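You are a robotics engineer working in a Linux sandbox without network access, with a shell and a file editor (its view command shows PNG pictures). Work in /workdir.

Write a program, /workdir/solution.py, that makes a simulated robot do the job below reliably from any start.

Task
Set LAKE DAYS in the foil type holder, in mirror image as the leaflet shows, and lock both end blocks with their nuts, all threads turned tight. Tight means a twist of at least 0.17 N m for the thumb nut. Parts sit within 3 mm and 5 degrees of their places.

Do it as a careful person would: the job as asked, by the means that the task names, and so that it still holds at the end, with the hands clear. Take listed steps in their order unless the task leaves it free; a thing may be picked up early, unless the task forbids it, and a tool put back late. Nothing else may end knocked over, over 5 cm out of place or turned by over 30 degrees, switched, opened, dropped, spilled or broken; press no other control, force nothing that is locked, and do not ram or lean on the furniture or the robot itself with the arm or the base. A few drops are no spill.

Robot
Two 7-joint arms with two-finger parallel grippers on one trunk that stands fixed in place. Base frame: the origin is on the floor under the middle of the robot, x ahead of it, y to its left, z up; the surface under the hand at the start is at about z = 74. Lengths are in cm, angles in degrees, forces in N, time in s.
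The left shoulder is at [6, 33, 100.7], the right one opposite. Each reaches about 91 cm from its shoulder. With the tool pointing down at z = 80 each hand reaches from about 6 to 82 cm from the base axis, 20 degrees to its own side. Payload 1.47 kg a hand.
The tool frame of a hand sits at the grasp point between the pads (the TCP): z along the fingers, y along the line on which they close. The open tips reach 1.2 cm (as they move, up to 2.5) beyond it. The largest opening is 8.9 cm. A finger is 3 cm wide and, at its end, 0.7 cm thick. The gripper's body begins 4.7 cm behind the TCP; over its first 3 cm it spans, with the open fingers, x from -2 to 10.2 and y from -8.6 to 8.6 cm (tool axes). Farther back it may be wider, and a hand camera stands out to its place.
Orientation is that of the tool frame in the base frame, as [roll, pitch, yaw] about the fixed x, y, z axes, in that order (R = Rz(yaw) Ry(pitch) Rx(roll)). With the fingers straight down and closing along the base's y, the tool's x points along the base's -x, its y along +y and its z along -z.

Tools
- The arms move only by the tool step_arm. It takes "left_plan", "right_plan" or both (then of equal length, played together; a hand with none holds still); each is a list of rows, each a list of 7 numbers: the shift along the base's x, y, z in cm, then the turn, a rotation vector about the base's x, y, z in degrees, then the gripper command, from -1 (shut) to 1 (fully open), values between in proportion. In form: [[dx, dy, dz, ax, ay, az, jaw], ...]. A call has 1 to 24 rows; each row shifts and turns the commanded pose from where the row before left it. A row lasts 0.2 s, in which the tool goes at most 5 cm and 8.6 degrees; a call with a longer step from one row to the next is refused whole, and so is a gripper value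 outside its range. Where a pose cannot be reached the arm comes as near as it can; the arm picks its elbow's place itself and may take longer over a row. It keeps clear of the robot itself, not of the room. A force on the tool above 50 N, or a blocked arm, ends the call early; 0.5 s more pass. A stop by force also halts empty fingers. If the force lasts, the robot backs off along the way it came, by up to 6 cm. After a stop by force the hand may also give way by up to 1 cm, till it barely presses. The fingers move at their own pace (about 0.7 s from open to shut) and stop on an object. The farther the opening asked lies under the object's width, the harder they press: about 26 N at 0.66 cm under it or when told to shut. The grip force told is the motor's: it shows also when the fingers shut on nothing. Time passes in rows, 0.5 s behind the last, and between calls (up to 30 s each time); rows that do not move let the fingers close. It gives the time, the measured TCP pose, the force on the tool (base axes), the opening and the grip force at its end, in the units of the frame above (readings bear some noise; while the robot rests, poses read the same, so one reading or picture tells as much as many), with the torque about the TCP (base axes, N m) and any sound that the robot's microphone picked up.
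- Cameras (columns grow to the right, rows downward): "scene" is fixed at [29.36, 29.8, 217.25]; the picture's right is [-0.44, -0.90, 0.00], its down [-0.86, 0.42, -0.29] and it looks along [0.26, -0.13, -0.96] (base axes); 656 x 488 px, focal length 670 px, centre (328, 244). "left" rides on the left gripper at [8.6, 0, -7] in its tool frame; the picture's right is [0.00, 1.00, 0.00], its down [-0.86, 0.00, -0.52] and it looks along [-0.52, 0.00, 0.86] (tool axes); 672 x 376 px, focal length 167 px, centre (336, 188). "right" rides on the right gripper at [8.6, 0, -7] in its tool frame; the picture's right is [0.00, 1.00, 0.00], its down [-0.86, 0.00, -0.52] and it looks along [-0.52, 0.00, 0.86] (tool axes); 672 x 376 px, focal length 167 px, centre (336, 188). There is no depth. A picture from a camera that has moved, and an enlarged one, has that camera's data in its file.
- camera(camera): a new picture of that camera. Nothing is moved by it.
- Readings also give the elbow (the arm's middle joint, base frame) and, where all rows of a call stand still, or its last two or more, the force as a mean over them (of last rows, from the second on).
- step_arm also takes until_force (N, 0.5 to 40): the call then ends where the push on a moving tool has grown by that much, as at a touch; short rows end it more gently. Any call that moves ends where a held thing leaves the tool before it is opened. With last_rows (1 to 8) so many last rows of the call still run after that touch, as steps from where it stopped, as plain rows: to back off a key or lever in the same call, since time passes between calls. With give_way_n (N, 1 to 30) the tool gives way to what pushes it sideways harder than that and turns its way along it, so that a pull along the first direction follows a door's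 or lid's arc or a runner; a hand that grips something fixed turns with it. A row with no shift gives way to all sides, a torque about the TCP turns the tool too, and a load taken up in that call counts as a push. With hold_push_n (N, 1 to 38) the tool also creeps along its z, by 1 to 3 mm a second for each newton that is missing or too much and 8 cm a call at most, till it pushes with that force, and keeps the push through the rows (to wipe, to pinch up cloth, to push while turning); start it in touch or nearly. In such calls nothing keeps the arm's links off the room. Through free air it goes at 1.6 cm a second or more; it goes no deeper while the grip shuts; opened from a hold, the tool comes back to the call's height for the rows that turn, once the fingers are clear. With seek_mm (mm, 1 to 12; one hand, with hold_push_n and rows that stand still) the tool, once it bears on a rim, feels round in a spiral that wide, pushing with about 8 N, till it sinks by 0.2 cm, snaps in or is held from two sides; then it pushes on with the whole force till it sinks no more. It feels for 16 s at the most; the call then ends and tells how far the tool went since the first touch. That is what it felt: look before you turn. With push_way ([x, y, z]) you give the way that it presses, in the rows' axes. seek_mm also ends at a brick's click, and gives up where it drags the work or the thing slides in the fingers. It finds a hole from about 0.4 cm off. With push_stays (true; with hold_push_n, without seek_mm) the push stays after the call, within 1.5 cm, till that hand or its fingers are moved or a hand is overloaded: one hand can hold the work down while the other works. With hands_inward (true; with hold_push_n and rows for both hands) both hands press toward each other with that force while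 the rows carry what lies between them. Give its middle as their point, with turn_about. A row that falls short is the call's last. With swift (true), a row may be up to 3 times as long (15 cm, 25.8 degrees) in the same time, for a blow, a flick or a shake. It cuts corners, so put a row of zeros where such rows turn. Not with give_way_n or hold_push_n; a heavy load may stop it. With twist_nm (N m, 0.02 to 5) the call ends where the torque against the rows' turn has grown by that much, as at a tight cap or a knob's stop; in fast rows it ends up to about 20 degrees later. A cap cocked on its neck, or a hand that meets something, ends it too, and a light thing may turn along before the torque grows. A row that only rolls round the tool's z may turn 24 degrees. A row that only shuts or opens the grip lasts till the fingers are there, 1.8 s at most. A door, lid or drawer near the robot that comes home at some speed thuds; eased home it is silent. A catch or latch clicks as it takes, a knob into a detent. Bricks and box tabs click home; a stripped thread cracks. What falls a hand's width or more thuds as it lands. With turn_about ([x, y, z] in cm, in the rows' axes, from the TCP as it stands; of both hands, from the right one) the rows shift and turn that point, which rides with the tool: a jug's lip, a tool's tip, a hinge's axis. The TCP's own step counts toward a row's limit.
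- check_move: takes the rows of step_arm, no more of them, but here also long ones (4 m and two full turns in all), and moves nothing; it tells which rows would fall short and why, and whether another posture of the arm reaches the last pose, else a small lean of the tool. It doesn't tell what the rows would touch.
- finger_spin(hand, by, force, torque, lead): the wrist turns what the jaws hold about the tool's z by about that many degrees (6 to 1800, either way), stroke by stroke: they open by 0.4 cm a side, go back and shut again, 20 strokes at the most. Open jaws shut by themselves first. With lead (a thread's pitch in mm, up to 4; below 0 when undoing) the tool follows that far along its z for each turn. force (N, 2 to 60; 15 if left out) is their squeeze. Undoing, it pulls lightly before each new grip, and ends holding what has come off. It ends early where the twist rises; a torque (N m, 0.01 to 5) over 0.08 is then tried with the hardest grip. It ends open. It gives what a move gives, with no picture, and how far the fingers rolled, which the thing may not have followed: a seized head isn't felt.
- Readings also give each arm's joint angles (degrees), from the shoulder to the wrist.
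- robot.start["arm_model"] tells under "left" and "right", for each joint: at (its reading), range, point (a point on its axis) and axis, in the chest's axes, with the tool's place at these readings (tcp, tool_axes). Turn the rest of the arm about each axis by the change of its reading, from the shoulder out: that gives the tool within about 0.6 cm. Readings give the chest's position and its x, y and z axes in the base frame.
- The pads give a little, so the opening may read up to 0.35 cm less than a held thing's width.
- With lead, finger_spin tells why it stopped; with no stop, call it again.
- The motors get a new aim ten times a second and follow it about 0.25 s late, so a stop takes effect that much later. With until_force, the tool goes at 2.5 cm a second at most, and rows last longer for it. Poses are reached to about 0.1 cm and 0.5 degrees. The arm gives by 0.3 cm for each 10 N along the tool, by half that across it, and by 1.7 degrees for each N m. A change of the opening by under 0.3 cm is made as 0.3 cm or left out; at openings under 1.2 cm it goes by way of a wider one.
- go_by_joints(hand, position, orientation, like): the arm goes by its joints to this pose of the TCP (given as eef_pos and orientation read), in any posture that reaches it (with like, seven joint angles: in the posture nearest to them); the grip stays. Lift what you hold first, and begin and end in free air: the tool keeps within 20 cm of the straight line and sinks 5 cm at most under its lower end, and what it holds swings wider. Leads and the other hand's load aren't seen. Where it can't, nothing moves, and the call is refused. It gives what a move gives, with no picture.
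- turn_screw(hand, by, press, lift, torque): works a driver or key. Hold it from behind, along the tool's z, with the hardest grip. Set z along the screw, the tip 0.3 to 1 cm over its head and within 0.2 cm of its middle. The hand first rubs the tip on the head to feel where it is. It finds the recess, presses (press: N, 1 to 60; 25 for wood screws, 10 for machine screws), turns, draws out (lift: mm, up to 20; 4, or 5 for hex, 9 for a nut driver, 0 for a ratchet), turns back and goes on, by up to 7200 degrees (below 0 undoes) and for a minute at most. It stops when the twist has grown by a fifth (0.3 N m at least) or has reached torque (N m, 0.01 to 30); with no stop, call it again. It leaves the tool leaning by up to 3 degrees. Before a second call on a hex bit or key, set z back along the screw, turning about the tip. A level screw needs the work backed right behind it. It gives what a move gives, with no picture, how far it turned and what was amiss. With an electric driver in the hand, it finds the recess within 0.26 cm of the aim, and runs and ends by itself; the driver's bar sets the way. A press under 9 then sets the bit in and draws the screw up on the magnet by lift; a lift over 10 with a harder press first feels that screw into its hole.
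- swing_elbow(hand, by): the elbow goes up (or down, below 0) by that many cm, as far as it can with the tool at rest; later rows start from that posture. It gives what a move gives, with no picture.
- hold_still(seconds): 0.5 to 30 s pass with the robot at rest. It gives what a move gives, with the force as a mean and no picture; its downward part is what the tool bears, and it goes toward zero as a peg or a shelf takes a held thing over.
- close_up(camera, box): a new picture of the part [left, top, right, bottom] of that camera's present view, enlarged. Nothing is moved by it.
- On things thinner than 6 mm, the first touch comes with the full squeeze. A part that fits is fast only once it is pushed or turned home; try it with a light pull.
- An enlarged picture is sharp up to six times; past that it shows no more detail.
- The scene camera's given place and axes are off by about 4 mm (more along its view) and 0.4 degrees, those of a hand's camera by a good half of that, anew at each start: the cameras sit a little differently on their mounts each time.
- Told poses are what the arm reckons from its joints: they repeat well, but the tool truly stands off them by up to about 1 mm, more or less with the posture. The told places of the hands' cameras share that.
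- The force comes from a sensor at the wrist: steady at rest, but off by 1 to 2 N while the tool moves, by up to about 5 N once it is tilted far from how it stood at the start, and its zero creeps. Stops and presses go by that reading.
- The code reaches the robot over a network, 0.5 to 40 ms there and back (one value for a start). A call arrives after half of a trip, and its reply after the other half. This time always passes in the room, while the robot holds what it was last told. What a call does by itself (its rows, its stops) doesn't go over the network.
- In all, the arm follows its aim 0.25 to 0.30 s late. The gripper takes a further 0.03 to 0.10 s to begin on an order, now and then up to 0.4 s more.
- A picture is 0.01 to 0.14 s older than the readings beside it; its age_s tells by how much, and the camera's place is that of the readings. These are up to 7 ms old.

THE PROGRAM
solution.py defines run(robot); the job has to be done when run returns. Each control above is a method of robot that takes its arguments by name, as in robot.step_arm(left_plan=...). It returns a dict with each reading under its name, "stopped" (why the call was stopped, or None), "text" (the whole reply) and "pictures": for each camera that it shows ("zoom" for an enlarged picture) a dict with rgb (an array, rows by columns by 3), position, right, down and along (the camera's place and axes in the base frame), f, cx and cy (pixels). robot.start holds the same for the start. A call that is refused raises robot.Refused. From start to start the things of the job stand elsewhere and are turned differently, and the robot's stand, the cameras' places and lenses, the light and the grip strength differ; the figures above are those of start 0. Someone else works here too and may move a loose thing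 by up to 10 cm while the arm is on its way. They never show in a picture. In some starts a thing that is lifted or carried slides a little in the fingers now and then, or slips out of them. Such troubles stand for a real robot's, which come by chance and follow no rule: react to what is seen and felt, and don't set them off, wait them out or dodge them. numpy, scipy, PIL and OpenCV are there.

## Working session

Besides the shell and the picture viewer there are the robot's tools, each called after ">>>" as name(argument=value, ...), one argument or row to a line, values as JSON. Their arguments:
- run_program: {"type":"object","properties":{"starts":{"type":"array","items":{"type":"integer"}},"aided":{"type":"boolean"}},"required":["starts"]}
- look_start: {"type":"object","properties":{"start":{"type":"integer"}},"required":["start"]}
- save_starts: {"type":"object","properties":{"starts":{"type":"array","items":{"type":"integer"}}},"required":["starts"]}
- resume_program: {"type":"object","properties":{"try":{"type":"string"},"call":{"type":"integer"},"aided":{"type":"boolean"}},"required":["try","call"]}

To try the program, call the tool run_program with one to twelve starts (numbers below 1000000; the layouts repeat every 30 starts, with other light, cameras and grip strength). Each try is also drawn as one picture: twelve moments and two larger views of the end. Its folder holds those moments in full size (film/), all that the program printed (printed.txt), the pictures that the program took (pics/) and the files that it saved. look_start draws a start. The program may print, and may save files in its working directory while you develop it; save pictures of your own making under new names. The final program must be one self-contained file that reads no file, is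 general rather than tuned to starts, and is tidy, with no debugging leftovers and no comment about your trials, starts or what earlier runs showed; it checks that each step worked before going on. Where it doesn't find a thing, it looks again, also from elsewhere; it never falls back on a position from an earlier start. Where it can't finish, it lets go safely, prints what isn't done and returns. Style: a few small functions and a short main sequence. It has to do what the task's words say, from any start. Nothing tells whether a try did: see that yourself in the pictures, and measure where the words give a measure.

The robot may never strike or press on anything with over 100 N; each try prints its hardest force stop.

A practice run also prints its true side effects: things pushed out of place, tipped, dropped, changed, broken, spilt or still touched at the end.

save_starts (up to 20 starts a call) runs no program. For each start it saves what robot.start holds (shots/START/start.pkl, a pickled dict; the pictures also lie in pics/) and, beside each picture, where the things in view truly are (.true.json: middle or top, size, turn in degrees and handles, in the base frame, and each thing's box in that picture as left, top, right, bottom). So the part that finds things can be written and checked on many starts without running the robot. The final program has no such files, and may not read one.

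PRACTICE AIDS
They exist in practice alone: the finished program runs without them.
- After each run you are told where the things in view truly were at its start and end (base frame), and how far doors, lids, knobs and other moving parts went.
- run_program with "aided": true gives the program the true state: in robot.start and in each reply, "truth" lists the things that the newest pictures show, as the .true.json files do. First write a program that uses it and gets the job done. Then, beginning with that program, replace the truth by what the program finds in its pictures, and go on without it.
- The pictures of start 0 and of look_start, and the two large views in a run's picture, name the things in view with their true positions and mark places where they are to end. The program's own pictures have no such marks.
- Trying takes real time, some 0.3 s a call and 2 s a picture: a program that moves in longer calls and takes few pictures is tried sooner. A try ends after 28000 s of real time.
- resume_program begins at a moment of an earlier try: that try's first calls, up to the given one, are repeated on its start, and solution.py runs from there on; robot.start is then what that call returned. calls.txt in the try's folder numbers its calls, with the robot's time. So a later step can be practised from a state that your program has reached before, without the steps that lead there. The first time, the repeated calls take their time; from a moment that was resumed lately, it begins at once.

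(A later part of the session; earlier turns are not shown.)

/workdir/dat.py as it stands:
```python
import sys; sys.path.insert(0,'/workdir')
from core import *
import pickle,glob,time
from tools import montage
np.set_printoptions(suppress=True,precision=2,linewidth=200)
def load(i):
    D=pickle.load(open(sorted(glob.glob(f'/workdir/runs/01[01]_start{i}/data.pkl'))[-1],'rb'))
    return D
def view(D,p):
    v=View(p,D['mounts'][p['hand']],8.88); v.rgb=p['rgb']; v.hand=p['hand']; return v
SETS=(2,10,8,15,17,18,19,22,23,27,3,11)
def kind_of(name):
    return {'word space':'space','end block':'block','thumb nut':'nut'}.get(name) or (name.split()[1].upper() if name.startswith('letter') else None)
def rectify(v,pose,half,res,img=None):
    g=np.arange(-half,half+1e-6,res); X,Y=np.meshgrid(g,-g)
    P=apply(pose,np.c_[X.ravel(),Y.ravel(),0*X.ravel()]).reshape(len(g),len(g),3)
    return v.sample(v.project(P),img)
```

```bash
cd /workdir && cat src/f_shapes.py; ls runs/025_start74 runs/025_start78; ls runs/025_start74/pics | wc -l; cat runs/025_start74/printed.txt | head -30; cat runs/025_start78/printed.txt | head -30; cat tmp/dbg.py; cat mk.sh
```

```text
# ---------------------------------------------------------------- telling the pieces apart

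LOOSE = (0.4, 0.4, 0.4, 12, 12, 12)


def glyph_loops(letter):
    return [np.array([point.split(',') for point in loop.split()], float) / 100 for loop in GLYPHS[letter].split('|')]


def glyph_edges(letter):
    edges = []
    for number, loop in enumerate(glyph_loops(letter)):
        way = np.sign(cv2.contourArea(loop.astype(np.float32), oriented=True)) * (-1 if number else 1)
        for start, end in zip(loop, np.roll(loop, -1, 0)):
            inward = way * np.cross(UP, unit(np.r_[end - start, 0]))
            edges.append(edge(np.r_[start, GLYPH_TOP], np.r_[end, GLYPH_TOP], (UP, UP), UP, inward))
            edges.append(edge(np.r_[start, TYPE_FACE], np.r_[end, TYPE_FACE], (-inward, -inward), UP, inward))
    return edges


def box_edges(low, high):
    edges = []
    for (j, k), a, b in product(((1, 2), (2, 0), (0, 1)), (-1, 1), (-1, 1)):
        ends = np.array([low, high], float)
        ends[:, j], ends[:, k] = (low, high)[a > 0][j], (low, high)[b > 0][k]
        edges.append(edge(*ends, (a * np.eye(3)[j], b * np.eye(3)[k])))
    return edges


def ring(count):
    """The sides of a polygon round the unit circle: their starts, ends and outward normals."""
    points = toward(np.linspace(0, 360, count + 1), 0)
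    return zip(points, points[1:], unit(points[:-1] + points[1:]))


def hole_edges(middle, face, radius):
    """The rim of a countersunk hole and the dark bore under it."""
    return [edge(centre + size * a, centre + size * b, (face, face), face, out * is_dark) for a, b, out in ring(16)
            for centre, size, is_dark in ((middle, radius, False), (middle - 0.09 * face, radius - 0.115, True))]


def knurl_edges():
    return [edge(1.2 * out - 0.5 * UP, 1.2 * out + 0.5 * UP, (out, out), out) for _, _, out in ring(16)]


def body_edges(kind):
    half = np.array(SIZES[kind]) / 2
    edges = [] if kind == 'nut' else box_edges(-half, np.r_[half[:2], TYPE_FACE] if kind in GLYPHS else half)
    for face in (UP, -UP):
        if kind == 'block':
            edges += hole_edges(half * face + (HOLE_X, 0, 0), face, 0.47)
        if kind == 'nut':
            edges += [edge(half * face + 1.2 * a, half * face + 1.2 * b, (face, out)) for a, b, out in ring(36)]
            edges += hole_edges(half * face, face, 0.41)
    return edges


def piece_edges(kind):
    return body_edges(kind) + (glyph_edges(kind) if kind in GLYPHS else [])


@lru_cache(maxsize=None)
def piece_outline(kind):
    return Outline(piece_edges(kind))


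@lru_cache(maxsize=None)
def glyph_picture(letter, blur):
    picture = np.zeros((401, 401), np.uint8)
    cv2.fillPoly(picture, [np.rint(loop * 100 + 200).astype(np.int32) for loop in glyph_loops(letter)], 255)
    return cv2.GaussianBlur(picture.astype(np.float32) / 255, (0, 0), blur * 100)


def face_pattern(letter, points, blur):
    """The brightness that the type's face has at these points of it, and which of them lie on it."""
    cells = np.clip(np.rint(points * 100).astype(int) + 200, 0, 400)
    on_face = (abs(points[..., :2]) < np.array(SIZES[letter][:2]) / 2 - 0.07).all(-1)
    return glyph_picture(letter, blur)[cells[..., 1], cells[..., 0]], on_face


@lru_cache(maxsize=None)
def glyph_bank():
    """Every letter at every heading, as zero-mean patterns of unit length, with their masks."""
    labels = list(product(GLYPHS, range(0, 360, 12)))
    points = grid(steps(1.35, 0.15), steps(1.35, 0.15), [0])
    patterns, masks = map(np.array, zip(*[face_pattern(letter, points @ turn('z', angle)[:3, :3], 0.1)
                                          for letter, angle in labels]))
    patterns = unit((patterns - (patterns * masks).sum(1, keepdims=True) / masks.sum(1, keepdims=True)) * masks)
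    return labels, patterns.T.astype(np.float32), masks.T.astype(np.float32)


def search_glyphs(view, centre):
    """Rough guesses at an upright letter near the centre, best first."""
    labels, patterns, masks = glyph_bank()
    across, offsets = steps(2.7, 0.075), grid(steps(1.35, 0.15), steps(1.35, 0.15), [0])
    patch = view.sample(view.project(centre + grid(across, across, [GLYPH_TOP])))[:, :2].mean(1)
    patch = cv2.GaussianBlur(patch.reshape(len(across), -1), (0, 0), 1.0)[::2, ::2]
    windows = np.lib.stride_tricks.sliding_window_view(patch - patch.mean(), (19, 19)).reshape(-1, 19 * 19)
    spread = (windows * windows) @ masks - (windows @ masks) ** 2 / masks.sum(0)
    fits = windows @ patterns / np.sqrt(spread.clip(0) + 16 * masks.sum(0))
    return [Piece(labels[k][0], moved(turn('z', labels[k][1]), centre + offsets[fits[:, k].argmax()]), fits[:, k].max())
            for k in np.argsort(-fits.max(0))[:2]]


def glyph_match(views, letter, pose):
    """How well the views that face it show this letter at this pose, as a correlation."""
    points = grid(steps(1.2, 0.05), steps(1.2, 0.05), [GLYPH_TOP])
    total = weights = 0.0
    for view in views:
        sight = unit(view.eye - pose[:3, 3]) @ pose[:3, :3]
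        if sight[2] > 0.3:
            pattern, on_face = face_pattern(letter, points, 0.04)
            wall = face_pattern(letter, points - (GLYPH_TOP - TYPE_FACE) * sight / sight[2], 0.04)[0]
            world = apply(pose, points)
            shown = on_face & view.shows(world)
            if shown.sum() > 0.6 * on_face.sum():
                seen = view.sample(view.project(world[shown]))[:, :2].mean(1)
                models = np.array([np.maximum(pattern, shade * wall)[shown] for shade in (0.2, 0.55, 0.9)])
                fit = (unit(models - models.mean(1, keepdims=True)) @ unit(seen - seen.mean())).max()
                weight = (sight[2] / view.pixel_size(pose[:3, 3])) ** 2
                total, weights = total + weight * fit, weights + weight
    return total / weights if weights else 0.0


def fit_piece(views, kind, pose, freedom=LOOSE, radii=(0.3, 0.2, 0.12, 0.07), axes=np.eye(4)):
    """The piece fitted to the views from this pose on."""
    outlines = [piece_outline(kind)] * len(views)
    pose = track(views, outlines, pose, freedom, radii, axes)
    return Piece(kind, pose, support(views, outlines, pose), glyph_match(views, kind, pose) if kind in GLYPHS else 0.0)


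def best_of(pieces):
    return max(pieces, key=lambda piece: piece.clear + piece.match)


def right_way_round(views, piece):
    """The piece or its half turn, whichever fits better, where the two look much alike."""
    if piece.kind not in ('S', 'block'):
        return piece
    return best_of([piece, fit_piece(views, piece.kind, piece.pose @ turn('z', 180), radii=(0.12, 0.07))])


def find_letter(views, centre):
    """The upright or leaning letter that the views show best near the centre."""
    guesses = [(guess, view) for view in views for guess in search_glyphs(view, centre)]
    pieces = []
    for guess, view in sorted(guesses, key=lambda pair: -pair[0].clear)[:4]:
        outlines = [piece_outline(guess.kind)] * len(views)
        pose = track([view], outlines, guess.pose, LOOSE, (0.25, 0.15, 0.1))
        pose = search_edges(views, outlines, [pose], steps(1.5, 0.1)[:, None] * unit(view.eye - pose[:3, 3]), 0.08)[0]
        pieces.append(right_way_round(views, fit_piece(views, guess.kind, pose)))
        if pieces[-1].match > 0.94:
            break
    return best_of(pieces)


def type_poses(views, body):
    """The poses that a type with this body may have: those that turn its letter to a view, and those that don't."""
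    poses = body.pose @ frame(Rotation.create_group('O').as_matrix())
    in_sight = np.max([poses[:, :3, 2] @ unit(view.eye - body.place) for view in views], 0) > 0.4
    return poses[in_sight], poses[~in_sight]


def read_letter(views, body, letters):
    """Of these letters, the one that the views show best on any face of this body."""
    starts, _ = type_poses(views, body)
    pieces = []
    for letter in letters:
        outlines = [Outline(glyph_edges(letter), spacing=0.3)] * len(views)
        poses = search_edges(views, outlines, starts, grid(*[steps(0.24, 0.12)] * 3), 0.06)
        pieces += [fit_piece(views, letter, pose, radii=(0.2, 0.12, 0.07)) for pose in poses[:2]]
    return right_way_round(views, best_of(pieces))


def directions(widest, step):
    """Directions spread evenly round the vertical, up to this angle from it."""
    angles = np.arange(0, widest + 1, step)
    counts = np.maximum(360 * np.sin(np.radians(angles)) / step, 1).astype(int)
    return np.vstack([toward(np.arange(count) * 360 / count, 90 - angle) for angle, count in zip(angles, counts)])


def lying_ways(kind, may_lean):
    """The orientations in which a piece may be met, up to its body's symmetry."""
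    if kind == 'nut':
        return tipped_to(directions(90, 15))
    faces = np.array([np.eye(4), turn('x', 90)] + ([] if kind == 'block' else [turn('y', 90)]))
    flat = (turn('z', np.arange(0, 360 if kind == 'block' else 180, 15))[:, None] @ faces).reshape(-1, 4, 4)
    return (tipped_to(directions(40 if may_lean else 0, 20))[:, None] @ flat).reshape(-1, 4, 4)


def find_body(views, bench, centre, kind, may_lean=False):
    """The best fit of this kind's body to the views' edges near the centre."""
    floor = bench.height(centre + grid((-1, 1), (-1, 1), [0]))
    heights = np.arange(floor.min() + 0.6, max(floor.max(), centre[2] - 1.1) + 1.5, 0.25) - centre[2]
    reach = 1.6 if kind == 'block' else 0.8
    outlines = [Outline(body_edges(kind) + (knurl_edges() if kind == 'nut' else []), spacing=0.3)] * len(views)
    starts = search_edges(views, outlines, moved(lying_ways(kind, may_lean), centre),
                          grid(steps(reach, 0.2), steps(reach, 0.2), heights), 0.13)
    outlines = [Outline(body_edges(kind))] * len(views)
    poses = [track(views, outlines, start, LOOSE) for start in starts[:3]]
    return best_of(Piece(kind, pose, support(views, outlines, pose)) for pose in poses)


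def lies_flat(piece):
    upright = abs(piece.pose[2, :3])
    return (upright[2] if piece.kind == 'nut' else upright.max()) > np.cos(np.radians(6))


def settled(views, bench, piece):
    """The piece, laid exactly flat and on the surface under it if it nearly is."""
    if not lies_flat(piece):
        return piece
    axis = abs(piece.pose[2, :3]).argmax()
    up = piece.pose[:3, axis] * np.sign(piece.pose[2, axis])
    pose = frame((inv(tipped_to(up)) @ piece.pose)[:3, :3], piece.place)
    resting = bench.height(piece.place) + SIZES[piece.kind][axis] / 2
    if abs(resting - pose[2, 3]) < 0.3:
        pose[2, 3] = resting
    return fit_piece(views, piece.kind, pose, (0.2, 0.2, 0, 0, 0, 5), (0.15, 0.07))


def guess_letter(views, bench, body, letters):
    """One of these types that fits the body: by a faint letter, or with its letter out of sight. Else the body."""
    if not letters:
        return body
    piece = read_letter(views, body, letters)
    if piece.match < 0.6:
        _, hidden = type_poses(views, body)
        piece = best_of([fit_piece(views, letter, pose) for letter in letters for pose in hidden] or [body])
    return settled(views, bench, piece) if piece.kind in letters and piece.clear > 0.55 else body


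def recognise(views, bench, centre, kinds):
    """The piece of one of these kinds that close views show near the centre; 'unknown' if they leave a doubt."""
    letter = find_letter(views, centre)
    if letter.match > 0.86 and letter.clear > 0.6:
        return settled(views, bench, letter)
    letters, plain = [kind for kind in kinds if kind in GLYPHS], [kind for kind in kinds if kind not in GLYPHS]
    bodies = [find_body(views, bench, centre, kind) for kind in (*plain, *'LSKA')]
    if len(views) >= 4 and best_of(bodies).clear < 0.6:
        bodies += [find_body(views, bench, centre, kind, may_lean=True) for kind in (*plain, *'LK') if kind != 'nut']
    body = best_of(bodies)
    if body.kind not in GLYPHS:
        is_edge_on = all(abs(dot(unit(view.eye - body.place), body.pose[:3, 2])) < 0.35 for view in views)
        rival = max(other.clear for other in bodies if other.kind != body.kind)
        if body.clear > max(0.6, rival + 0.06) and not (body.kind == 'nut' and is_edge_on):
            return settled(views, bench, right_way_round(views, body))
    elif body.clear > 0.6 and letters:
        letter = read_letter(views, body, letters)
        if letter.match > 0.72 and letter.clear > 0.6:
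            return settled(views, bench, letter)
    return Piece('unknown', body.pose, body.clear)


runs/025_start74:
calls.txt
film
film.png
pics
printed.txt
solution.py

runs/025_start78:
calls.txt
film
film.png
pics
printed.txt
solution.py
2280
Trying again: the fingers did not shut squarely on a thumb nut.
Trying again: a thumb nut is not to be seen.
Trying again: a thumb nut is not to be seen.
Trying again: a thumb nut is not to be seen.
Trying again: a thumb nut is not to be seen.
Trying again: a thumb nut is not to be seen.
Trying again: a thumb nut is not to be seen.
Trying again: a thumb nut is not to be seen.
Trying again: a thumb nut is not to be seen.
Trying again: a thumb nut is not to be seen.
Trying again: a thumb nut is not to be seen.
Trying again: a thumb nut is not to be seen.
Trying again: a thumb nut is not to be seen.
Trying again: a thumb nut is not to be seen.
Trying again: a thumb nut is not to be seen.
Trying again: a thumb nut is not to be seen.
Trying again: a thumb nut is not to be seen.
Trying again: a thumb nut is not to be seen.
Trying again: a thumb nut is not to be seen.
Trying again: a thumb nut is not to be seen.
Not done: a thumb nut is not set; a thumb nut is not to be seen
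Trying again: the right hand was stopped on its way: stopped in row 4 (right hand): the held thing left the tool; the commanded pose is now the measured one.
Trying again: the left hand was stopped on its way: stopped in row 9 (left hand): the held thing left the tool; the commanded pose is now the measured one.
Trying again: the type E is not to be seen.
Trying again: the type E is not to be seen.
Trying again: the type E is not to be seen.
Trying again: the type E is not to be seen.
Trying again: the type E is not to be seen.
Trying again: the type E is not to be seen.
Trying again: the type E is not to be seen.
Trying again: the type E is not to be seen.
Trying again: the type E is not to be seen.
Trying again: the type E is not to be seen.
Trying again: the type E is not to be seen.
Trying again: the type E is not to be seen.
Trying again: the type E is not to be seen.
Trying again: the type E is not to be seen.
Trying again: the type E is not to be seen.
Trying again: the type E is not to be seen.
Trying again: the type E is not to be seen.
Trying again: the type E is not to be seen.
Not done: the type E is not set; the word space is not set; the type D is not set; the type A is not set; the type Y is not set; the type S is not set; an end block is not set; a thumb nut is not set; the type E is not to be seen


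import pickle, time, traceback
LIMIT_STEPS, LIMIT_MISHAPS, LIMIT_REAL = 13, 12, 5500
_out = []
_S = {}


def note(*values):
    s = ' '.join(str(np.round(v, 2)) if isinstance(v, (float, np.ndarray, np.floating)) else str(v) for v in values)
    _out.append(f"[{_S['spy'].clock:.0f}s c{_S['spy'].n} p{len(_S['spy'].log)}] " + s)


class Spy:
    def __init__(self, robot):
        self._r = robot; self.start = robot.start; self.log = []; self.clock = 0; self.n = 0; self.calls = []
    def __getattr__(self, name):
        f = getattr(self._r, name)
        if not callable(f) or name == 'Refused': return f
        def call(**kw):
            r = f(**kw); self.n += 1; self.clock = r.get('clock', self.clock)
            if name == 'close_up':
                arm = [a for a in _S['arms'] if a.side == kw['camera']][0]
                b = _S.get('bench')
                pic = dict(r['pictures']['zoom'])
                pic['rgb'] = cv2.imencode('.jpg', pic['rgb'], [1, 97])[1]
                self.log.append(dict(pic, hand=arm.side, gap=arm.gap, tool=arm.pose, held=arm.held and (arm.held.kind, arm.held.pose.copy()),
                                     bench=b and (b.holder, [(p.kind, p.pose.copy()) for p in b.row], [(p.kind, p.pose.copy()) for p in b.loose])))
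            else:
                self.calls.append((self.n, name, {k: v for k, v in r.items() if k not in ('pictures',)}, kw))
                if r.get('stopped') and 'until_force' not in kw or 'out of reach' in r['text']: note('   STOP', name, r.get('stopped') or r['text'][:300])
            return r
        return call


Arm.force = property(lambda self: np.array(self.reading[self.side + '_ft_force']))
RESUME = None


class Halt(BaseException):
    pass


def run(robot):
    np.set_printoptions(suppress=True, precision=2, linewidth=200)
    t0 = time.time()
    spy = _S['spy'] = Spy(robot)
    states = []
    if RESUME:
        import base64
        st = pickle.loads(base64.b64decode(RESUME))
        spy.start = dict(st['start'], **{k: v for k, v in robot.start.items()}); spy.n = st['n']
    arms = _S['arms'] = [Arm(spy, side) for side in ('left', 'right')]
    g = globals(); adv, go, mishaps = advance, let_go, []
    def advance2(arms, bench):
        if len(bench.row) >= LIMIT_STEPS or time.time() - t0 > LIMIT_REAL or len(mishaps) > LIMIT_MISHAPS: raise Halt()
        states.append(dict(n=spy.n, start={k: spy.start[k] for k in ('arm_model', 'chest position')}, holder=bench.holder.tolist(),
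                           row=[(p.kind, p.pose.tolist()) for p in bench.row], loose=[(p.kind, p.pose.tolist()) for p in bench.loose], rests=[(p.kind, p.pose.tolist()) for p in bench.block_rests],
                           arms=[dict(mount_error=a.mount_error.tolist(), opening=float(a.opening), parked=bool(a.parked)) for a in arms]))
        note('STATE', len(states) - 1)
        try: adv(arms, bench)
        except Trouble as e:
            mishaps.append(f'{spy.clock:.0f}s {e}'); note('TROUBLE', e); raise
    g['advance'] = advance2
    bench = None
    try:
        if RESUME:
            bench = _S['bench'] = Bench(np.array(st['holder']))
            bench.row, bench.loose, bench.block_rests = ([Piece(k, np.array(p)) for k, p in st.get(key, [])] for key in ('row', 'loose', 'rests'))
            for a, d in zip(arms, st['arms']):
                a.mount_error, a.opening, a.parked = np.array(d['mount_error']), d['opening'], d['parked']
        else:
            bench = _S['bench'] = get_bearings(spy, arms)
        note('HOLDER', bench.holder[:3, 3], heading(bench.holder))
        note('STOCK', ' '.join(f'{p.kind}:{p.clear:.2f}' for p in bench.loose), dict(missing(bench)))
        do_job(arms, bench)
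    except Halt:
        pass
    except Exception:
        print(traceback.format_exc())
    try:
        for arm in arms: park(arm, bench)
    except Exception:
        print(traceback.format_exc()[-300:])
    open('log.txt', 'w').write('\n'.join(_out) + '\n')
    pickle.dump(dict(log=spy.log, calls=spy.calls, states=states, mounts={a.side: a.mount_error for a in arms}), open('data.pkl', 'wb'))
    print(len(mishaps), 'mishaps')
    print('set', bench and len(bench.row), 'sim', round(spy.clock), 'real', round(time.time() - t0), 'pics', len(spy.log))


_print = print
def print(*a):
    if not str(a[0]).startswith('Trying again'): _print(*a)
#!/bin/bash
# usage: mk.sh [debug file appended]  -> solution.py
cd /workdir; cat src/*.py $1 > solution.py
cat src/*.py > core.py
python3 -c "import ast;ast.parse(open('solution.py').read())"
```

```bash
cd /workdir && ls runs/025_start74/pics | head -12; ls runs/025_start74/pics | tail -4; cat runs/025_start74/pics/$(ls runs/025_start74/pics | grep json | tail -1); echo; tail -120 runs/025_start74/calls.txt | cut -c1-150; cat rd.py
```

```text
000_left.json
000_left.png
000_right.json
000_right.png
000_scene.json
000_scene.png
008_zoom.json
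008_zoom.png
011_zoom.json
011_zoom.png
013_zoom.json
013_zoom.png
997_zoom.json
997_zoom.png
999_zoom.json
999_zoom.png
{"position": [52.01, 21.61, 102.81], "right": [-0.0017, -1.0, -0.002], "down": [-0.8571, 0.0004, 0.5151], "along": [-0.5151, 0.0025, -0.8571], "f": 334.2, "cx": 672.0, "cy": 346.0, "age_s": 0.035}
2136 6639.9 s step_arm
2137 6639.9 s close_up
2138 6658.8 s step_arm
2139 6662.1 s step_arm
2140 6662.1 s close_up
2141 6666.0 s step_arm
2142 6666.0 s close_up
2143 6672.1 s step_arm
2144 6672.2 s close_up
2145 6679.7 s step_arm
2146 6679.7 s close_up
2147 6698.9 s step_arm
2148 6699.0 s close_up
2149 6701.4 s step_arm
2150 6701.4 s close_up
2151 6708.8 s step_arm
2152 6708.8 s close_up
2153 6716.6 s step_arm
2154 6716.6 s close_up
2155 6742.3 s step_arm
2156 6742.3 s close_up
2157 6771.4 s step_arm
2158 6771.4 s close_up
2159 6803.4 s step_arm
2160 6803.4 s close_up
2161 6805.9 s step_arm
2162 6805.9 s close_up
2163 6806.8 s step_arm
2164 6808.4 s step_arm
2165 6811.8 s step_arm
2166 6811.8 s close_up
2167 6811.8 s close_up
2168 6811.9 s close_up
2169 6817.8 s step_arm
2170 6818.8 s step_arm
2171 6818.8 s close_up
2172 6818.8 s close_up
2173 6821.4 s step_arm
2174 6821.4 s close_up
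2175 6821.5 s close_up
2176 6824.1 s step_arm
2177 6824.1 s close_up
2178 6824.1 s close_up
2179 6826.5 s step_arm
2180 6826.5 s close_up
2181 6826.6 s close_up
2182 6829.0 s step_arm
2183 6829.0 s close_up
2184 6829.0 s close_up
2185 6832.4 s step_arm
2186 6834.8 s step_arm
2187 6834.8 s close_up
2188 6834.9 s close_up
2189 6837.4 s step_arm
2190 6837.5 s close_up
2191 6837.5 s close_up
2192 6840.1 s step_arm
2193 6840.1 s close_up
2194 6840.1 s close_up
2195 6842.5 s step_arm
2196 6842.6 s close_up
2197 6842.6 s close_up
2198 6845.0 s step_arm
2199 6845.0 s close_up
2200 6845.1 s close_up
2201 6849.6 s step_arm
2202 6849.6 s close_up
2203 6853.4 s step_arm
2204 6853.5 s close_up
2205 6858.2 s step_arm
2206 6858.3 s close_up
2207 6866.0 s step_arm
2208 6866.0 s close_up
2209 6885.4 s step_arm
2210 6887.5 s go_by_joints
2211 6890.8 s step_arm
2212 6890.8 s close_up
2213 6894.6 s step_arm
2214 6894.7 s close_up
2215 6900.6 s step_arm
2216 6900.6 s close_up
2217 6907.8 s step_arm
2218 6907.9 s close_up
2219 6927.4 s step_arm
2220 6931.0 s step_arm
2221 6931.0 s close_up
2222 6934.4 s step_arm
2223 6934.4 s close_up
2224 6939.2 s step_arm
2225 6939.2 s close_up
2226 6946.7 s step_arm
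2227 6946.7 s close_up
2228 6966.8 s step_arm
2229 6970.1 s step_arm
2230 6970.2 s close_up
2231 6974.0 s step_arm
2232 6974.0 s close_up
2233 6979.9 s step_arm
2234 6979.9 s close_up
2235 6986.6 s step_arm
2236 6986.6 s close_up
2237 7005.5 s step_arm
2238 7005.5 s close_up
2239 7007.7 s step_arm
2240 7007.7 s close_up
2241 7014.4 s step_arm
2242 7014.5 s close_up
2243 7021.7 s step_arm
2244 7021.7 s close_up
2245 7043.7 s step_arm
2246 7043.7 s close_up
2247 7074.3 s step_arm
2248 7074.4 s close_up
2249 7106.7 s step_arm
2250 7106.7 s close_up
2251 7109.7 s step_arm
2252 7109.7 s close_up
2253 7110.7 s step_arm
2254 7112.0 s step_arm
2255 7115.4 s step_arm
from dat import *
def loadrun(name):
    D=pickle.load(open(f'/workdir/runs/{name}/data.pkl','rb'))
    for p in D['log']: p['rgb']=cv2.imdecode(p['rgb'],1)
    return D
def rview(D,k):
    p=D['log'][k-1]; v=View(p,D['mounts'][p['hand']],p['gap']); v.rgb=p['rgb']; v.rec=p; return v
def rbench(D,k):
    h,row,loose=D['log'][k-1]['bench']; b=Bench(h); b.row=[Piece(*x) for x in row]; b.loose=[Piece(*x) for x in loose]; return b
def overlay(v,items,img=None):
    im=(v.rgb if img is None else img).copy()
    for outline,pose,col in items:
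        idx,px,n=edge_probes(v,outline,pose)
        for x,y in px: cv2.circle(im,(int(round(x*8)),int(round(y*8))),8,col,-1,cv2.LINE_AA,3)
    return im
```

```bash
cd /workdir && cat src/b_arm.py src/h_plan.py
```

```text
# ---------------------------------------------------------------- the arms

FULL_GAP, FINGER_HALF_WIDTH, FINGER_THICKNESS = 8.88, 1.6, 0.685
UPPER_ARM, FOREARM, FOREARM_BEND, WRIST_OFFSET, WRIST_TO_TCP = 29.77, 35.12, 12.75, 7.6, 24.7
MAX_STRETCH, MAX_ROLL = 64.3, 145
FELL_SHORT = 'the arm fell short'
TOOL_DOWN = turn('x', 180)


def tip_reach(gap):
    """How far the fingertips stand beyond the TCP at this opening."""
    return float(np.interp(gap, [0, 2.4, 4.0, 5.8, 7.4, FULL_GAP], [2.46, 2.51, 2.41, 2.14, 1.75, 1.25]))


def gripper_boxes(gap):
    """The fingers and the rest of the hand, as pairs of opposite corners in the tool's frame."""
    y, z = gap / 2, tip_reach(gap)
    finger = np.array([[(-FINGER_HALF_WIDTH, y, z - 4.1), (FINGER_HALF_WIDTH, y + FINGER_THICKNESS, z)],
                       [(-1.1, y + FINGER_THICKNESS, z - 4.1), (1.1, y + 1.3, z - 0.85)]])
    linkage = np.array([[(-1.2, y + 0.2, z - 7.2), (1.2, y + 2.8, z - 4.1)],
                        [(-1.0, y + 2.8, z - 9.0), (1.0, y + 5.1, z - 5.8)]])
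    body = np.array([[(-2.3, -5.2, -8.0), (2.3, 5.2, -4.6)], [(-3.8, -6.2, -18.0), (3.8, 5.2, -8.0)],
                     [(-5.5, -2.8, -12.0), (-3.8, 2.8, -8.0)], [(-4.0, -4.0, -30.0), (4.0, 4.0, -18.0)]])
    mirror = np.array([1, -1, 1])
    return np.vstack([finger, finger * mirror]), np.vstack([linkage, linkage * mirror, body])


def box_surface(low, high, spacing):
    low, high = np.minimum(low, high), np.maximum(low, high)
    points = grid(*[np.linspace(a, b, int(np.ceil((b - a) / spacing)) + 1) for a, b in zip(low, high)])
    return points[(np.isclose(points, low) | np.isclose(points, high)).any(1)]


@lru_cache(maxsize=None)
def hand_points(gap):
    """Points on the hand and its camera, without the fingers."""
    camera = np.array([[(7.4, -1.4, -9.8), (10.2, 1.4, -6.5)], [(9.5, -1.4, -9.8), (10.9, 1.4, -8.0)]])
    points = np.vstack([box_surface(*box, 2.0) for box in np.vstack([gripper_boxes(gap)[1], camera])])
    return points[(points[:, 2] > -12.1) | (points[:, 2] < -29) | (abs(points[:, 0]) > 3.7)]


@lru_cache(maxsize=None)
def finger_points(narrowest, widest):
    """Points on the fingers' rounded ends, all the way between two openings."""
    rim = [(0, 0), (0.55, 0), (1.1, 0), (1.45, 0.15), (1.6, 0.5), (1.6, 1.3), (1.6, 2.2)]
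    across = np.linspace(narrowest / 2 + 0.05, widest / 2 + FINGER_THICKNESS, 3)
    points = [(x, y, -back) for x, back in rim for y in across] + [(x, widest / 2 + 1.3, -0.85) for x in (0, 1.1)]
    points = np.array(points) + tip_reach(narrowest) * UP
    return np.unique((points * grid((1, -1), (1, -1), [1])[:, None]).reshape(-1, 3), axis=0)


def gap_to_jaw(gap):
    return float(np.clip(2 * gap / FULL_GAP - 1, -1, 1))


def line(start, end, step=4.5, angle=8.0):
    """Poses on the straight way from start to end, without the start."""
    rotvec = rotvec_between(start, end)
    count = max(1, int(np.ceil(max(distance(start, end) / step, np.linalg.norm(rotvec) / angle))))
    part = np.arange(1, count + 1)[:, None] / count
    poses = spin(part * rotvec) @ start
    poses[:, :3, 3] = start[:3, 3] + part * (end[:3, 3] - start[:3, 3])
    return list(poses)


def swing(start, end, extra):
    """Poses from start to end that blend the tool's lean and its roll, rolling by extra more."""
    leans = [rotvec_between(np.eye(4), tipped_to(-pose[:3, 2])) for pose in (start, end)]
    first, last = (heading(pose @ TOOL_DOWN) for pose in (start, end))
    roll = (last - first + 180) % 360 - 180 + extra
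    count = int(np.ceil(max(distance(start, end) / 4.2, np.hypot(roll, np.linalg.norm(leans[1] - leans[0])) / 7.5, 1)))
    part = np.linspace(0, 1, count + 1)[:, None]
    poses = spin(leans[0] + part * (leans[1] - leans[0])) @ turn('z', first + part[:, 0] * roll) @ TOOL_DOWN
    poses[:, :3, 3] = start[:3, 3] + part * (end[:3, 3] - start[:3, 3])
    return poses


class Arm:
    """One arm: its commanded pose, its last readings, what it holds and what it can reach."""

    def __init__(self, robot, side):
        self.robot, self.side = robot, side
        model = robot.start['arm_model'][side]
        self.shoulder = np.add(robot.start['chest position'], model['point'][0])
        self.roll_sign = np.sign(np.dot(model['axis'][6], model['tool_axes'][2]))
        self.reading = robot.start
        self.aim = self.pose
        self.opening = FULL_GAP
        self.held = None
        self.mount_error = np.eye(4)
        self.out_of_reach = []
        self.parked = False

    @property
    def pose(self):
        rotation = Rotation.from_euler('xyz', self.reading[self.side + '_orientation'], degrees=True)
        return frame(rotation.as_matrix(), self.reading[self.side + '_eef_pos'])

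    @property
    def gap(self):
        return self.reading[self.side + '_finger_gap']

    @property
    def joints(self):
        return np.array(self.reading[self.side + '_joint angles'])

    @property
    def roll(self):
        return self.roll_sign * self.joints[6]

    @property
    def twist(self):
        """How far the shoulder's joints have wound up."""
        return abs(self.joints[[0, 2]]).max()

    def call(self, control, **arguments):
        """Use one of the robot's controls for this hand, and go on from where it leaves the tool."""
        try:
            self.reading = getattr(self.robot, control)(hand=self.side, **arguments)
        except self.robot.Refused as refusal:
            raise Trouble(f'{control} was refused: {refusal}')
        self.aim = self.pose

    def play(self, poses, **options):
        """Lead the tool through these poses. Returns why it was stopped, or None."""
        self.parked = False
        for first in range(0, len(poses), 24):
            way = np.array([self.aim] + list(poses[first:first + 24]))
            jaws = [gap_to_jaw(self.opening)] * (len(way) - 1)
            rows = np.c_[np.diff(way[:, :3, 3], axis=0), rotvec_between(way[:-1], way[1:]), jaws]
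            try:
                self.reading = self.robot.step_arm(**{self.side + '_plan': rows.tolist()}, **options)
            except self.robot.Refused as refusal:
                return str(refusal)
            is_short = distance(self.pose, way[-1]) > 1.0 or angle_between(self.pose, way[-1]) > 5
            stopped = self.reading['stopped'] or (FELL_SHORT if is_short else None)
            self.aim = self.pose if stopped else way[-1]
            if stopped:
                return stopped
        return None

    def go(self, goal, step=1.5, **options):
        """Go straight to the goal and come to rest. Returns why it was stopped, or None."""
        stopped = self.play(line(self.aim, goal, step) + [goal], **options)
        self.aim = self.pose
        return stopped

    def set_gap(self, opening):
        self.opening = opening
        self.play([self.aim])

    def posture(self, poses):
        """With the elbow up: the wrist's place, the stretch, the wrist's bend and the last joint's angle."""
        along = poses[..., :3, 2]
        flange = poses[..., :3, 3] - WRIST_TO_TCP * along
        forearm = unit(flange - self.shoulder)
        for _ in range(4):
            outward = unit(forearm - dot(forearm, along)[..., None] * along)
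            wrist = flange - WRIST_OFFSET * outward
            stretch = np.linalg.norm(wrist - self.shoulder, axis=-1)
            ahead = unit(wrist - self.shoulder)
            cosine = (FOREARM ** 2 + stretch ** 2 - UPPER_ARM ** 2) / (2 * FOREARM * stretch)
            droop = (np.arccos(np.clip(cosine, -1, 1)) + np.radians(FOREARM_BEND))[..., None]
            forearm = np.cos(droop) * ahead - np.sin(droop) * unit(UP - ahead[..., 2:] * ahead)
        bend = np.degrees(np.arccos(np.clip(dot(forearm, along), -1, 1)))
        roll = np.degrees(np.arctan2(dot(np.cross(outward, poses[..., :3, 0]), along), dot(outward, poses[..., :3, 0])))
        return wrist, stretch, bend, roll

    def strain(self, poses, spare=1.0):
        """How awkward these poses are for the arm; infinite where it can't take them."""
        wrist, stretch, bend, roll = self.posture(poses)
        able = ((stretch < MAX_STRETCH - spare) & (stretch > 24) & (bend > 25) & (bend < 150) & (abs(roll) < MAX_ROLL)
                & (wrist[..., 2] > NOMINAL_TABLE_Z + 12))
        for failed in self.out_of_reach:
            able &= (distance(poses, failed) > 8) | (angle_between(poses, failed) > 20)
        crossing = np.maximum(-np.sign(self.shoulder[1]) * wrist[..., 1], 0)
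        cost = (roll / 110) ** 2 + ((stretch - 45) / 20) ** 2 + ((bend - 85) / 50) ** 2 + (crossing / 10) ** 2
        return np.where(able, cost, np.inf)

    def travel(self, bench, goal, opening=None):
        """Go over everything on the bench to the goal and come to rest. Tells whether the tool got there."""
        self.opening = self.opening if opening is None else opening
        gaps = sorted(round(gap, 1) for gap in (self.gap, self.opening))
        points = np.vstack([finger_points(*gaps), hand_points(gaps[1])] + ([self.held.corners] if self.held else []))
        relief = np.maximum(bench.relief(margin=1.0), STUD_TOP + 0.3)

        def lifted(way):
            return moved(way, np.maximum(1.2 - bench.clearance(apply(way, points), relief), 0)[:, None] * UP)

        def cost(way):
            roll = np.unwrap(self.posture(way)[3], period=360)
            roll += 360 * np.round((self.roll - roll[0]) / 360)
            return len(way) + 10 * np.maximum(abs(roll[1:]) - 172, 0).sum() + np.ptp(way[:, 2, 3])

        ends = lifted(np.array([self.aim, goal]))
        way = [self.aim, *min((lifted(swing(*ends, extra)) for extra in (0, 360, -360)), key=cost)]
        rows = [pose for start, end in zip(way, way[1:]) for pose in line(start, end, 4.9, 8.5)]
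        stopped = self.play(rows + line(way[-1], goal, 2.0) + [goal] * 2)
        self.aim = self.pose
        if stopped == FELL_SHORT:
            self.out_of_reach.append(goal)
        return not stopped


# ---------------------------------------------------------------- choosing grasps

SIDE_PLAY = 0.4
SQUEEZE = 0.7
MOVE_COST = 6.0


def held_width(kind, tool):
    """The opening at which the fingers meet a piece, given the tool's pose in the piece's frame."""
    return float(SIZES[kind][abs(tool[:3, 1]).argmax()])


def pad_share(kind, tool, offsets):
    """The share of the gripped face that lies under the pad, for each lateral offset and depth of the fingertips."""
    half = np.minimum(np.array(SIZES[kind]) / 2, (0.5, 0.5, 1.0) if kind == 'nut' else 2.0)
    half[abs(tool[:3, 1]).argmax()] = 0
    x, _, z = (grid(*[steps(extent, 0.1) for extent in half]) @ tool[:3, :3]).T
    across, along = abs(x - offsets[:, :1]) - (FINGER_HALF_WIDTH - 0.5), z - (offsets[:, 2:] - 0.5)
    return (np.hypot(across.clip(0), along.clip(0)) < 0.5).mean(1)


@lru_cache(maxsize=None)
def grasps(kind):
    """Tool poses in a piece's frame, by turn and by offset, and how weak the hold of each is."""
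    sides = np.concatenate([turn('z', (0, 90, 180, 270)), turn('x', (90, -90))])
    turns = (sides[:, None] @ turn('y', np.arange(0, 360, 7.5)) @ TOOL_DOWN).reshape(-1, 4, 4)
    offsets = grid(steps(1.4, 0.2), [0], np.arange(-0.4, 1.0, 0.15))
    tools = np.array([tool @ shift(*(offsets - tip_reach(held_width(kind, tool)) * UP).T) for tool in turns])
    shares = np.array([pad_share(kind, tool, offsets) for tool in turns])
    on_letter = (kind in GLYPHS) * abs(turns[:, 2:3, 1])
    weakness = 1 / np.maximum(shares, 0.22) + 0.3 * abs(offsets[:, 0]) + 4 * on_letter
    return tools, np.where(shares > 0.22, weakness, np.inf)


def symmetries(kind):
    """The turns that leave a piece as it was."""
    return turn('z', {'nut': range(0, 180, 15), 'space': (0, 180)}.get(kind, (0,)))


def grasp_costs(arms, bench, piece, poses, steepest):
    """The cost of each grasp, by arm, pose of the piece, turn and offset; infinite where it can't be made."""
    tools, _ = grasps(piece.kind)
    relief = bench.relief(without=piece)
    middles = poses[:, None] @ tools[:, tools.shape[1] // 2 + 4]
    strains = np.array([np.maximum(arm.strain(middles, 1.5), arm.strain(moved(middles, 7 * UP), 0.7)) for arm in arms])
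    able = np.isfinite(strains).any(0) & (lean(middles) < steepest) & (abs(middles[..., 2, 1]) < 0.5)
    costs = np.full((len(arms), len(poses)) + tools.shape[:2], np.inf, np.float32)
    for n, k in zip(*np.nonzero(able)):
        width = held_width(piece.kind, tools[k, 0])
        if bench.clearance(apply(middles[n, k], hand_points(width + 2 * SIDE_PLAY)), relief) > 1.3:
            room = bench.clearance(apply(poses[n] @ tools[k], finger_points(width, width + 2 * SIDE_PLAY)), relief)
            cost = (lean(middles[n, k]) / (steepest / 2)) ** 2 + 8 * middles[n, k, 2, 1] ** 2 + 0.15 / room.clip(0.01)
            costs[:, n, k] = strains[:, n, k, None] + np.where(room > 0.16, cost, np.inf)
    return costs


def free_spots(bench, piece=None):
    """Places on the bare table, between the robot and the mat, with room round them."""
    relief = bench.relief(without=piece, margin=6.0)
    table = bench.holder[2, 3] + TABLE_Z
    spots = []
    for y, x in product((0, -12, 12, -24, 24), (42, 39, 36, 33)):
        spot = np.array([x, y, table])
        if abs(bench.height(spot, relief) - table) < 0.1 and not any(y == other[1] for other in spots):
            spots.append(spot)
    return np.array(spots[:3])


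def resting_poses(bench, piece):
    """Poses in which the piece can be let go on the table; a nut or space also settles from a tilt."""
    about_x, about_y = {'nut': ((0,), (22.5, -22.5, 90)), 'block': ((0, 90, -90), ()),
                        'space': ((0, 90), (15, -15, 90))}.get(piece.kind, ((0, 90, -90), (90, -90)))
    faces = spin([(angle, 0, 0) for angle in about_x] + [(0, angle, 0) for angle in about_y])
    faces = moved(faces, (abs(faces[:, 2, :3]) @ SIZES[piece.kind])[:, None] * UP / 2)
    turned = (turn('z', np.arange(0, 360, 30))[:, None] @ faces).reshape(-1, 4, 4)
    return moved(turned, free_spots(bench, piece).reshape(-1, 1, 3)).reshape(-1, 4, 4)


def plan_move(arms, bench, piece, goal):
    """The next move of a piece on its way to the goal, or just out of the way if that is None.

    Returns the arm, the tool's pose in the piece's frame, the piece's pose before and after, and whether that is the
    goal; or None if no grasp is free.
    """
    tools, weakness = grasps(piece.kind)
    starts = piece.pose @ symmetries(piece.kind)
    picks = grasp_costs(arms, bench, piece, starts, 62)
    ends, puts = np.zeros((0, 4, 4)), picks[:, :0]
    if goal is not None:
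        ends = goal @ symmetries(piece.kind)
        puts = grasp_costs(arms, bench, piece, ends, 20)
        puts[:, :, abs(tools[:, 0, 1, 1]) < 0.5] = np.inf
    goals = len(ends)
    if not goals or np.isinf(picks.min(1) + weakness + puts.min(1)).all():
        rests = resting_poses(bench, piece)
        takes = grasp_costs(arms, bench, piece, rests, 62)
        takes += 2 * (abs(rests[:, 2, :3]).max(1) < 0.99)[:, None, None]
        onward = np.full(len(rests), np.inf if goals else 0.0)
        for _ in range(3):
            holding = np.concatenate([puts, takes + onward[:, None, None]], 1).min(1, keepdims=True, initial=np.inf)
            onward = np.minimum(onward, MOVE_COST + (takes + holding + weakness).min((0, 2, 3)))
        ends, puts = np.concatenate([ends, rests]), np.concatenate([puts, takes + onward[:, None, None]], 1)
    totals = picks.min(1) + weakness + puts.min(1, initial=np.inf)
    if np.isinf(totals).all():
        return None
    a, k, m = np.unravel_index(totals.argmin(), totals.shape)
    end = puts[a, :, k, m].argmin()
    return arms[a], tools[k, m], starts[picks[a, :, k, m].argmin()], ends[end], end < goals
```

```bash
cd /workdir && cat src/i_act.py
```

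```text
# ---------------------------------------------------------------- handling the pieces

HOVER = 4.5
LANDING = 0.4
NUT_ON_THREAD = 2.27
NUT_PITCH = 0.1
RUNNING_DOWN, LAST_TURNS = [(720, 0.25)] * 4, [(360, 0.22)] * 5
TRIAL_OFFSETS = [(0, 0), (0, 0), (0, 0.1), (0, -0.1), (-0.12, 0), (0.12, 0)]


def carry(arm, bench, goal, opening=None):
    if not arm.travel(bench, goal, opening):
        raise Trouble(f'the {arm.side} hand was stopped on its way: {arm.reading["stopped"] or FELL_SHORT}')
    check_grip(arm)


def fits_gap(arm, width):
    return -0.45 < arm.gap - width < 0.25


def check_grip(arm):
    """Make sure that the fingers still stand on the piece that they are meant to hold."""
    if arm.held and not fits_gap(arm, held_width(arm.held.kind, inv(arm.held.pose))):
        raise Trouble(f'{name_of(arm.held.kind)} is not in the fingers as it should be')


def lower(arm, target, beyond=0.6, force=4.0):
    """Go down to the target, and a little beyond, till something is touched. Returns the height left over it."""
    near = moved(target, 0.3 * UP)
    arm.play(line(arm.aim, near, 0.45) + line(near, moved(target, -beyond * UP), 0.1), until_force=force)
    note('  lower', arm.pose[:3, 3] - target[:3, 3], arm.force, arm.gap, bool(arm.reading['stopped']))
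    arm.aim = arm.pose
    return arm.pose[2, 3] - target[2, 3]


def way_out(tool):
    """The way up that keeps between the fingers."""
    return unit(UP - tool[2, 1] * tool[:3, 1])


def release(arm):
    """Open the fingers a little and draw them up and away."""
    arm.held = None
    arm.set_gap(arm.gap + 2 * SIDE_PLAY)
    arm.go(moved(arm.aim, 3.0 * way_out(arm.aim)), 1.0)


def look_again(arm, bench, piece):
    """The piece as the hand over it sees it now."""
    view = take_view(arm, piece.place + corners((4.5, 4.5, 3.0))).behind(bench.others(piece))
    tilt = 0 if lies_flat(piece) else 5
    seen = fit_piece([view], piece.kind, piece.pose, (0.3, 0.3, 0, tilt, tilt, 6))
    note('  again', piece.kind, seen.place - piece.place, angle_between(seen.pose, piece.pose), seen.clear, seen.match)
    faces_camera = piece.kind in GLYPHS and dot(unit(view.eye - seen.place), seen.pose[:3, 2]) > 0.6
    if seen.clear < 0.45 or (faces_camera and seen.match < 0.7) or distance(seen.pose, piece.pose) > 0.6:
        bench.loose.remove(piece)
        raise Trouble(f'{name_of(piece.kind)} is not where it was')
    return seen


def pick_up(arm, bench, piece, grasp):
    """Take the piece with the tool at this pose in its frame."""
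    width = held_width(piece.kind, grasp)
    tool = piece.pose @ grasp
    carry(arm, bench, moved(tool, HOVER * way_out(tool)), width + 2 * SIDE_PLAY)
    seen = look_again(arm, bench, piece)
    tool = moved(tool, seen.place - piece.place) if piece.kind == 'nut' else seen.pose @ grasp
    bench.loose.remove(piece)
    arm.play(line(arm.aim, moved(tool, 3.0 * way_out(tool)), 1.0) + line(moved(tool, 3.0 * way_out(tool)), tool, 0.4)
             + [tool], until_force=5.0)
    note('  grasp', arm.pose[:3, 3] - tool[:3, 3], arm.force, bool(arm.reading['stopped']))
    if distance(arm.pose, tool) > 0.3:
        raise Trouble(f'the fingers met something on their way down to {name_of(piece.kind)}')
    if arm.reading['stopped']:
        arm.go(moved(arm.pose, 0.15 * UP))
    arm.set_gap(width - SQUEEZE)
    note('  grip', width, arm.gap, arm.force)
    if not fits_gap(arm, width):
        raise Trouble(f'the fingers did not shut squarely on {name_of(piece.kind)}')
    arm.held = Piece(piece.kind, frame(grasp[:3, :3].T, (inv(arm.pose) @ tool @ inv(grasp))[:3, 3] * (1, 0, 1)))
    arm.go(moved(arm.aim, 3.0 * UP), 1.0)
    check_grip(arm)


def measure_hold(arm):
    """Find from a picture how the held piece sits between the fingers.

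    One picture tells distance poorly, so that is kept as it was unless the piece has plainly slid.
    """
    kind, tool = arm.held.kind, arm.pose
    pose = tool @ arm.held.pose
    view = take_view(arm, pose[:3, 3] + corners((4.5, 4.5, 4.0)))
    starts = moved(spin(steps(30, 5)[:, None] * tool[:3, 1]) @ frame(pose[:3, :3]), pose[:3, 3])
    offsets = grid(steps(1.2, 0.1), [0], steps(1.2, 0.1)) @ tool[:3, :3].T
    found = search_edges([view], [piece_outline(kind)], starts, offsets, 0.06)[:2]
    kept, *others = (fit_piece([view], kind, start, (0.2, 0.05, 0.2, 0, 5, 0), (0.2, 0.12, 0.07), tool)
                     for start in (pose, *found))
    rival = best_of(others)
    seen = kept if kept.clear + kept.match > rival.clear + rival.match - 0.03 else rival
    if seen.clear < 0.4:
        raise Trouble(f'{name_of(kind)} has shifted in the fingers')
    sight = unit(seen.place - view.eye)
    farther = dot(seen.place - pose[:3, 3], sight)
    aside = np.linalg.norm(seen.place - pose[:3, 3] - farther * sight)
    note('  hold', kind, (inv(tool) @ seen.pose)[:3, 3] - arm.held.place, rotvec_between(arm.held.pose, inv(tool) @ seen.pose)[1], 'far', farther, 'aside', aside, seen.clear, seen.match, arm.gap)
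    has_slid = aside > 0.2 or abs(farther) > 0.65
    arm.held.pose = inv(tool) @ (seen.pose if has_slid else moved(seen.pose, -farther * sight))
    return view


def holder_in_view(arm, bench, near):
    """The holder's pose as this hand's camera sees it, from the plate's edges and the pieces that were set last."""
    held = Piece(arm.held.kind, arm.pose @ arm.held.pose)
    view = take_view(arm, near + corners((13, 13, 0))).behind(bench.others() + [held])
    edges = plate_edges()[::2] if held.kind in ROW else plate_edges()
    for piece in [piece for piece in bench.row if piece.kind != 'space'][-2:]:
        edges += placed(piece_edges(piece.kind), inv(bench.holder) @ piece.pose)
    holder = track([view], [Outline(edges)], bench.holder, (0.2, 0.2, 0, 0, 0, 0.3))
    note('  holder', bench.local(holder[:3, 3])[:2], heading(inv(bench.holder) @ holder), support([view], [Outline(edges)], holder))
    return holder


def put_down(arm, bench, tool):
    """Take the tool to this pose over the table, lower the held piece till it touches and let it go."""
    carry(arm, bench, moved(tool, HOVER * UP))
    if lower(arm, tool, beyond=1.5) > 1.8:
        bench.loose.append(Piece('unknown', tool @ arm.held.pose))
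        raise Trouble(f'something lies where {name_of(arm.held.kind)} was to be put down')
    release(arm)


def put_in_holder(arm, bench, goal):
    """Lower the held piece to this pose in the holder's frame; a type comes down a little aside and is slid home."""
    kind = arm.held.kind
    landing = shift(x=-LANDING) @ goal if kind in ROW else goal
    over, force, seated = (2.2 * UP, 4.5, 0.22) if kind == 'nut' else (3.2 * UP, 6.0, 0.45)
    carry(arm, bench, moved(bench.holder @ landing @ inv(arm.held.pose), over))
    for attempt, offset in enumerate(TRIAL_OFFSETS):
        measure_hold(arm)
        grasp = inv(arm.held.pose)
        width = held_width(kind, grasp)
        fingers = apply(bench.holder @ goal @ grasp, finger_points(width, width + 2 * SIDE_PLAY))
        if bench.clearance(fingers, bench.relief(margin=0.0)) < -0.1 or lean(bench.holder @ goal @ grasp) > 28:
            raise Trouble(f'{name_of(kind)} sits too badly in the fingers to be set')
        target = holder_in_view(arm, bench, (bench.holder @ goal)[:3, 3]) @ shift(*offset) @ landing @ grasp
        for _ in range(2):
            arm.go(moved(target, over))
        height = lower(arm, target, force=force * (1.5 if attempt else 1.0))
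        check_grip(arm)
        if height < (seated if attempt else 0.22):
            break
        arm.go(moved(target, over))
    else:
        raise Trouble(f'{name_of(kind)} does not go down into its place')
    if kind in ROW:
        slide_home(arm, bench, goal)
    release(arm)


def slide_home(arm, bench, goal):
    """Slide the held type along the rails by as much as the camera shows it to stand off its place."""
    view = measure_hold(arm)
    holder = holder_in_view(arm, bench, (bench.holder @ goal)[:3, 3])
    eye, place = apply(inv(holder), np.array([view.eye, (arm.pose @ arm.held.pose)[:3, 3]]))
    x = place[0] + (eye - place)[0] * (goal[2, 3] - place[2]) / (eye - place)[2]
    note('  slide', place - goal[:3, 3], goal[0, 3] - x, arm.force)
    target = moved(arm.pose, np.clip(goal[0, 3] - x, LANDING - 0.3, LANDING + 0.3) * holder[:3, 0])
    for _ in range(3):
        short = dot(target[:3, 3] - arm.pose[:3, 3], holder[:3, 0])
        if short < 0.03 or arm.go(moved(arm.aim, short * holder[:3, 0]), 0.1, until_force=6.0):
            break
    note('  slid', dot(target[:3, 3] - arm.pose[:3, 3], holder[:3, 0]), arm.force)


def locate_nut(arm, bench, nut, tool):
    """The nut on its stud, measured from two sides, ending with the hand over it as the tool is turned."""
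    views = []
    for roll in (70 if arm.posture(tool)[3] < 0 else -70, 0):
        carry(arm, bench, moved(tool, HOVER * UP) @ turn('z', roll), SIZES['nut'][0] + 2 * SIDE_PLAY)
        views.append(take_view(arm, nut.place + corners((4.5, 4.5, 3.0))).behind(bench.others(nut)))
    offsets = grid(steps(0.4, 0.1), steps(0.4, 0.1), steps(0.9, 0.1))
    start = search_edges(views, [piece_outline('nut')] * 2, [nut.pose], offsets, 0.06)[0]
    seen = fit_piece(views, 'nut', start, (0.2, 0.2, 0.2, 0, 0, 0), (0.15, 0.1, 0.07))
    note('  nut', bench.local(seen.place), seen.clear)
    if seen.clear < 0.45:
        bench.loose.remove(nut)
        raise Trouble('the thumb nut is not on its stud')
    return seen.place


def spin_down(arm, tool, drop, spins):
    """Turn the nut by these angles, with these torques, following it down by the drop. Returns why that stopped."""
    sunk = 0.0
    for angle, torque in spins:
        upright = turn('z', heading(arm.aim @ TOOL_DOWN)) @ TOOL_DOWN
        if lower(arm, moved(upright, tool[:3, 3] - sunk * UP), beyond=0.0) > 0.3:
            raise Trouble('the fingers met something on their way down to the thumb nut')
        arm.call('finger_spin', by=angle, lead=10 * NUT_PITCH, torque=torque)
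        note('  spin', arm.reading['stopped'], arm.pose[:3, 3] - tool[:3, 3], arm.force, arm.gap, arm.reading['fingers rolled'])
        if arm.reading['stopped']:
            return arm.reading['stopped']
        sunk = min(sunk + NUT_PITCH * angle / 360, drop)
    return ''


def tighten(arms, bench, nut, goal):
    """Turn the nut that sits on its stud down onto the end block, till it is tight.

    A nut that has slid down without being turned and then spins freely is upside down.
    """
    arm = nearest_arm(arms, bench, nut.place)
    gripping = shift(z=tip_reach(SIZES['nut'][0]) - 0.35)
    tools = moved(gripping @ turn('z', steps(180, 10)) @ TOOL_DOWN, nut.place)
    tool = tools[arm.strain(tools, 0.0).argmin()]
    seat = (bench.holder @ goal)[2, 3]
    place = locate_nut(arm, bench, nut, tool)
    was_down = place[2] < seat + 0.3
    spins = LAST_TURNS if was_down else RUNNING_DOWN + LAST_TURNS
    stop = spin_down(arm, moved(tool, place - nut.place), max(place[2] - seat, 0), spins)
    arm.go(moved(arm.aim, 3.0 * UP), 1.0)
    nut.pose = moved(nut.pose, locate_nut(arm, bench, nut, tool) - nut.place)
    if was_down and not stop:
        nut.pose = nut.pose @ turn('x', 180)
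        raise Trouble('the thumb nut does not bite this way up')
    if nut.place[2] > seat + 0.3 or 'torque asked' not in stop:
        raise Trouble('the thumb nut is not tight on its end block')
    return arm


def let_go(arm, bench):
    """After a mishap: lay down whatever the hand still holds, and take the hand up."""
    if arm.held and arm.gap > arm.opening + 0.2:
        arm.go(moved(arm.aim, 3.0 * UP), 1.0)
        spots = free_spots(bench).reshape(-1, 1, 3) + 6 * UP
        places = moved(turn('z', steps(180, 15)) @ TOOL_DOWN, spots).reshape(-1, 4, 4)
        for place in places[np.argsort(arm.strain(places))[:3]]:
            if arm.travel(bench, moved(place, 3.0 * UP)):
                break
        lower(arm, moved(arm.aim, (bench.height(arm.aim[:3, 3]) + tip_reach(arm.gap) - arm.aim[2, 3]) * UP))
    release(arm)
```

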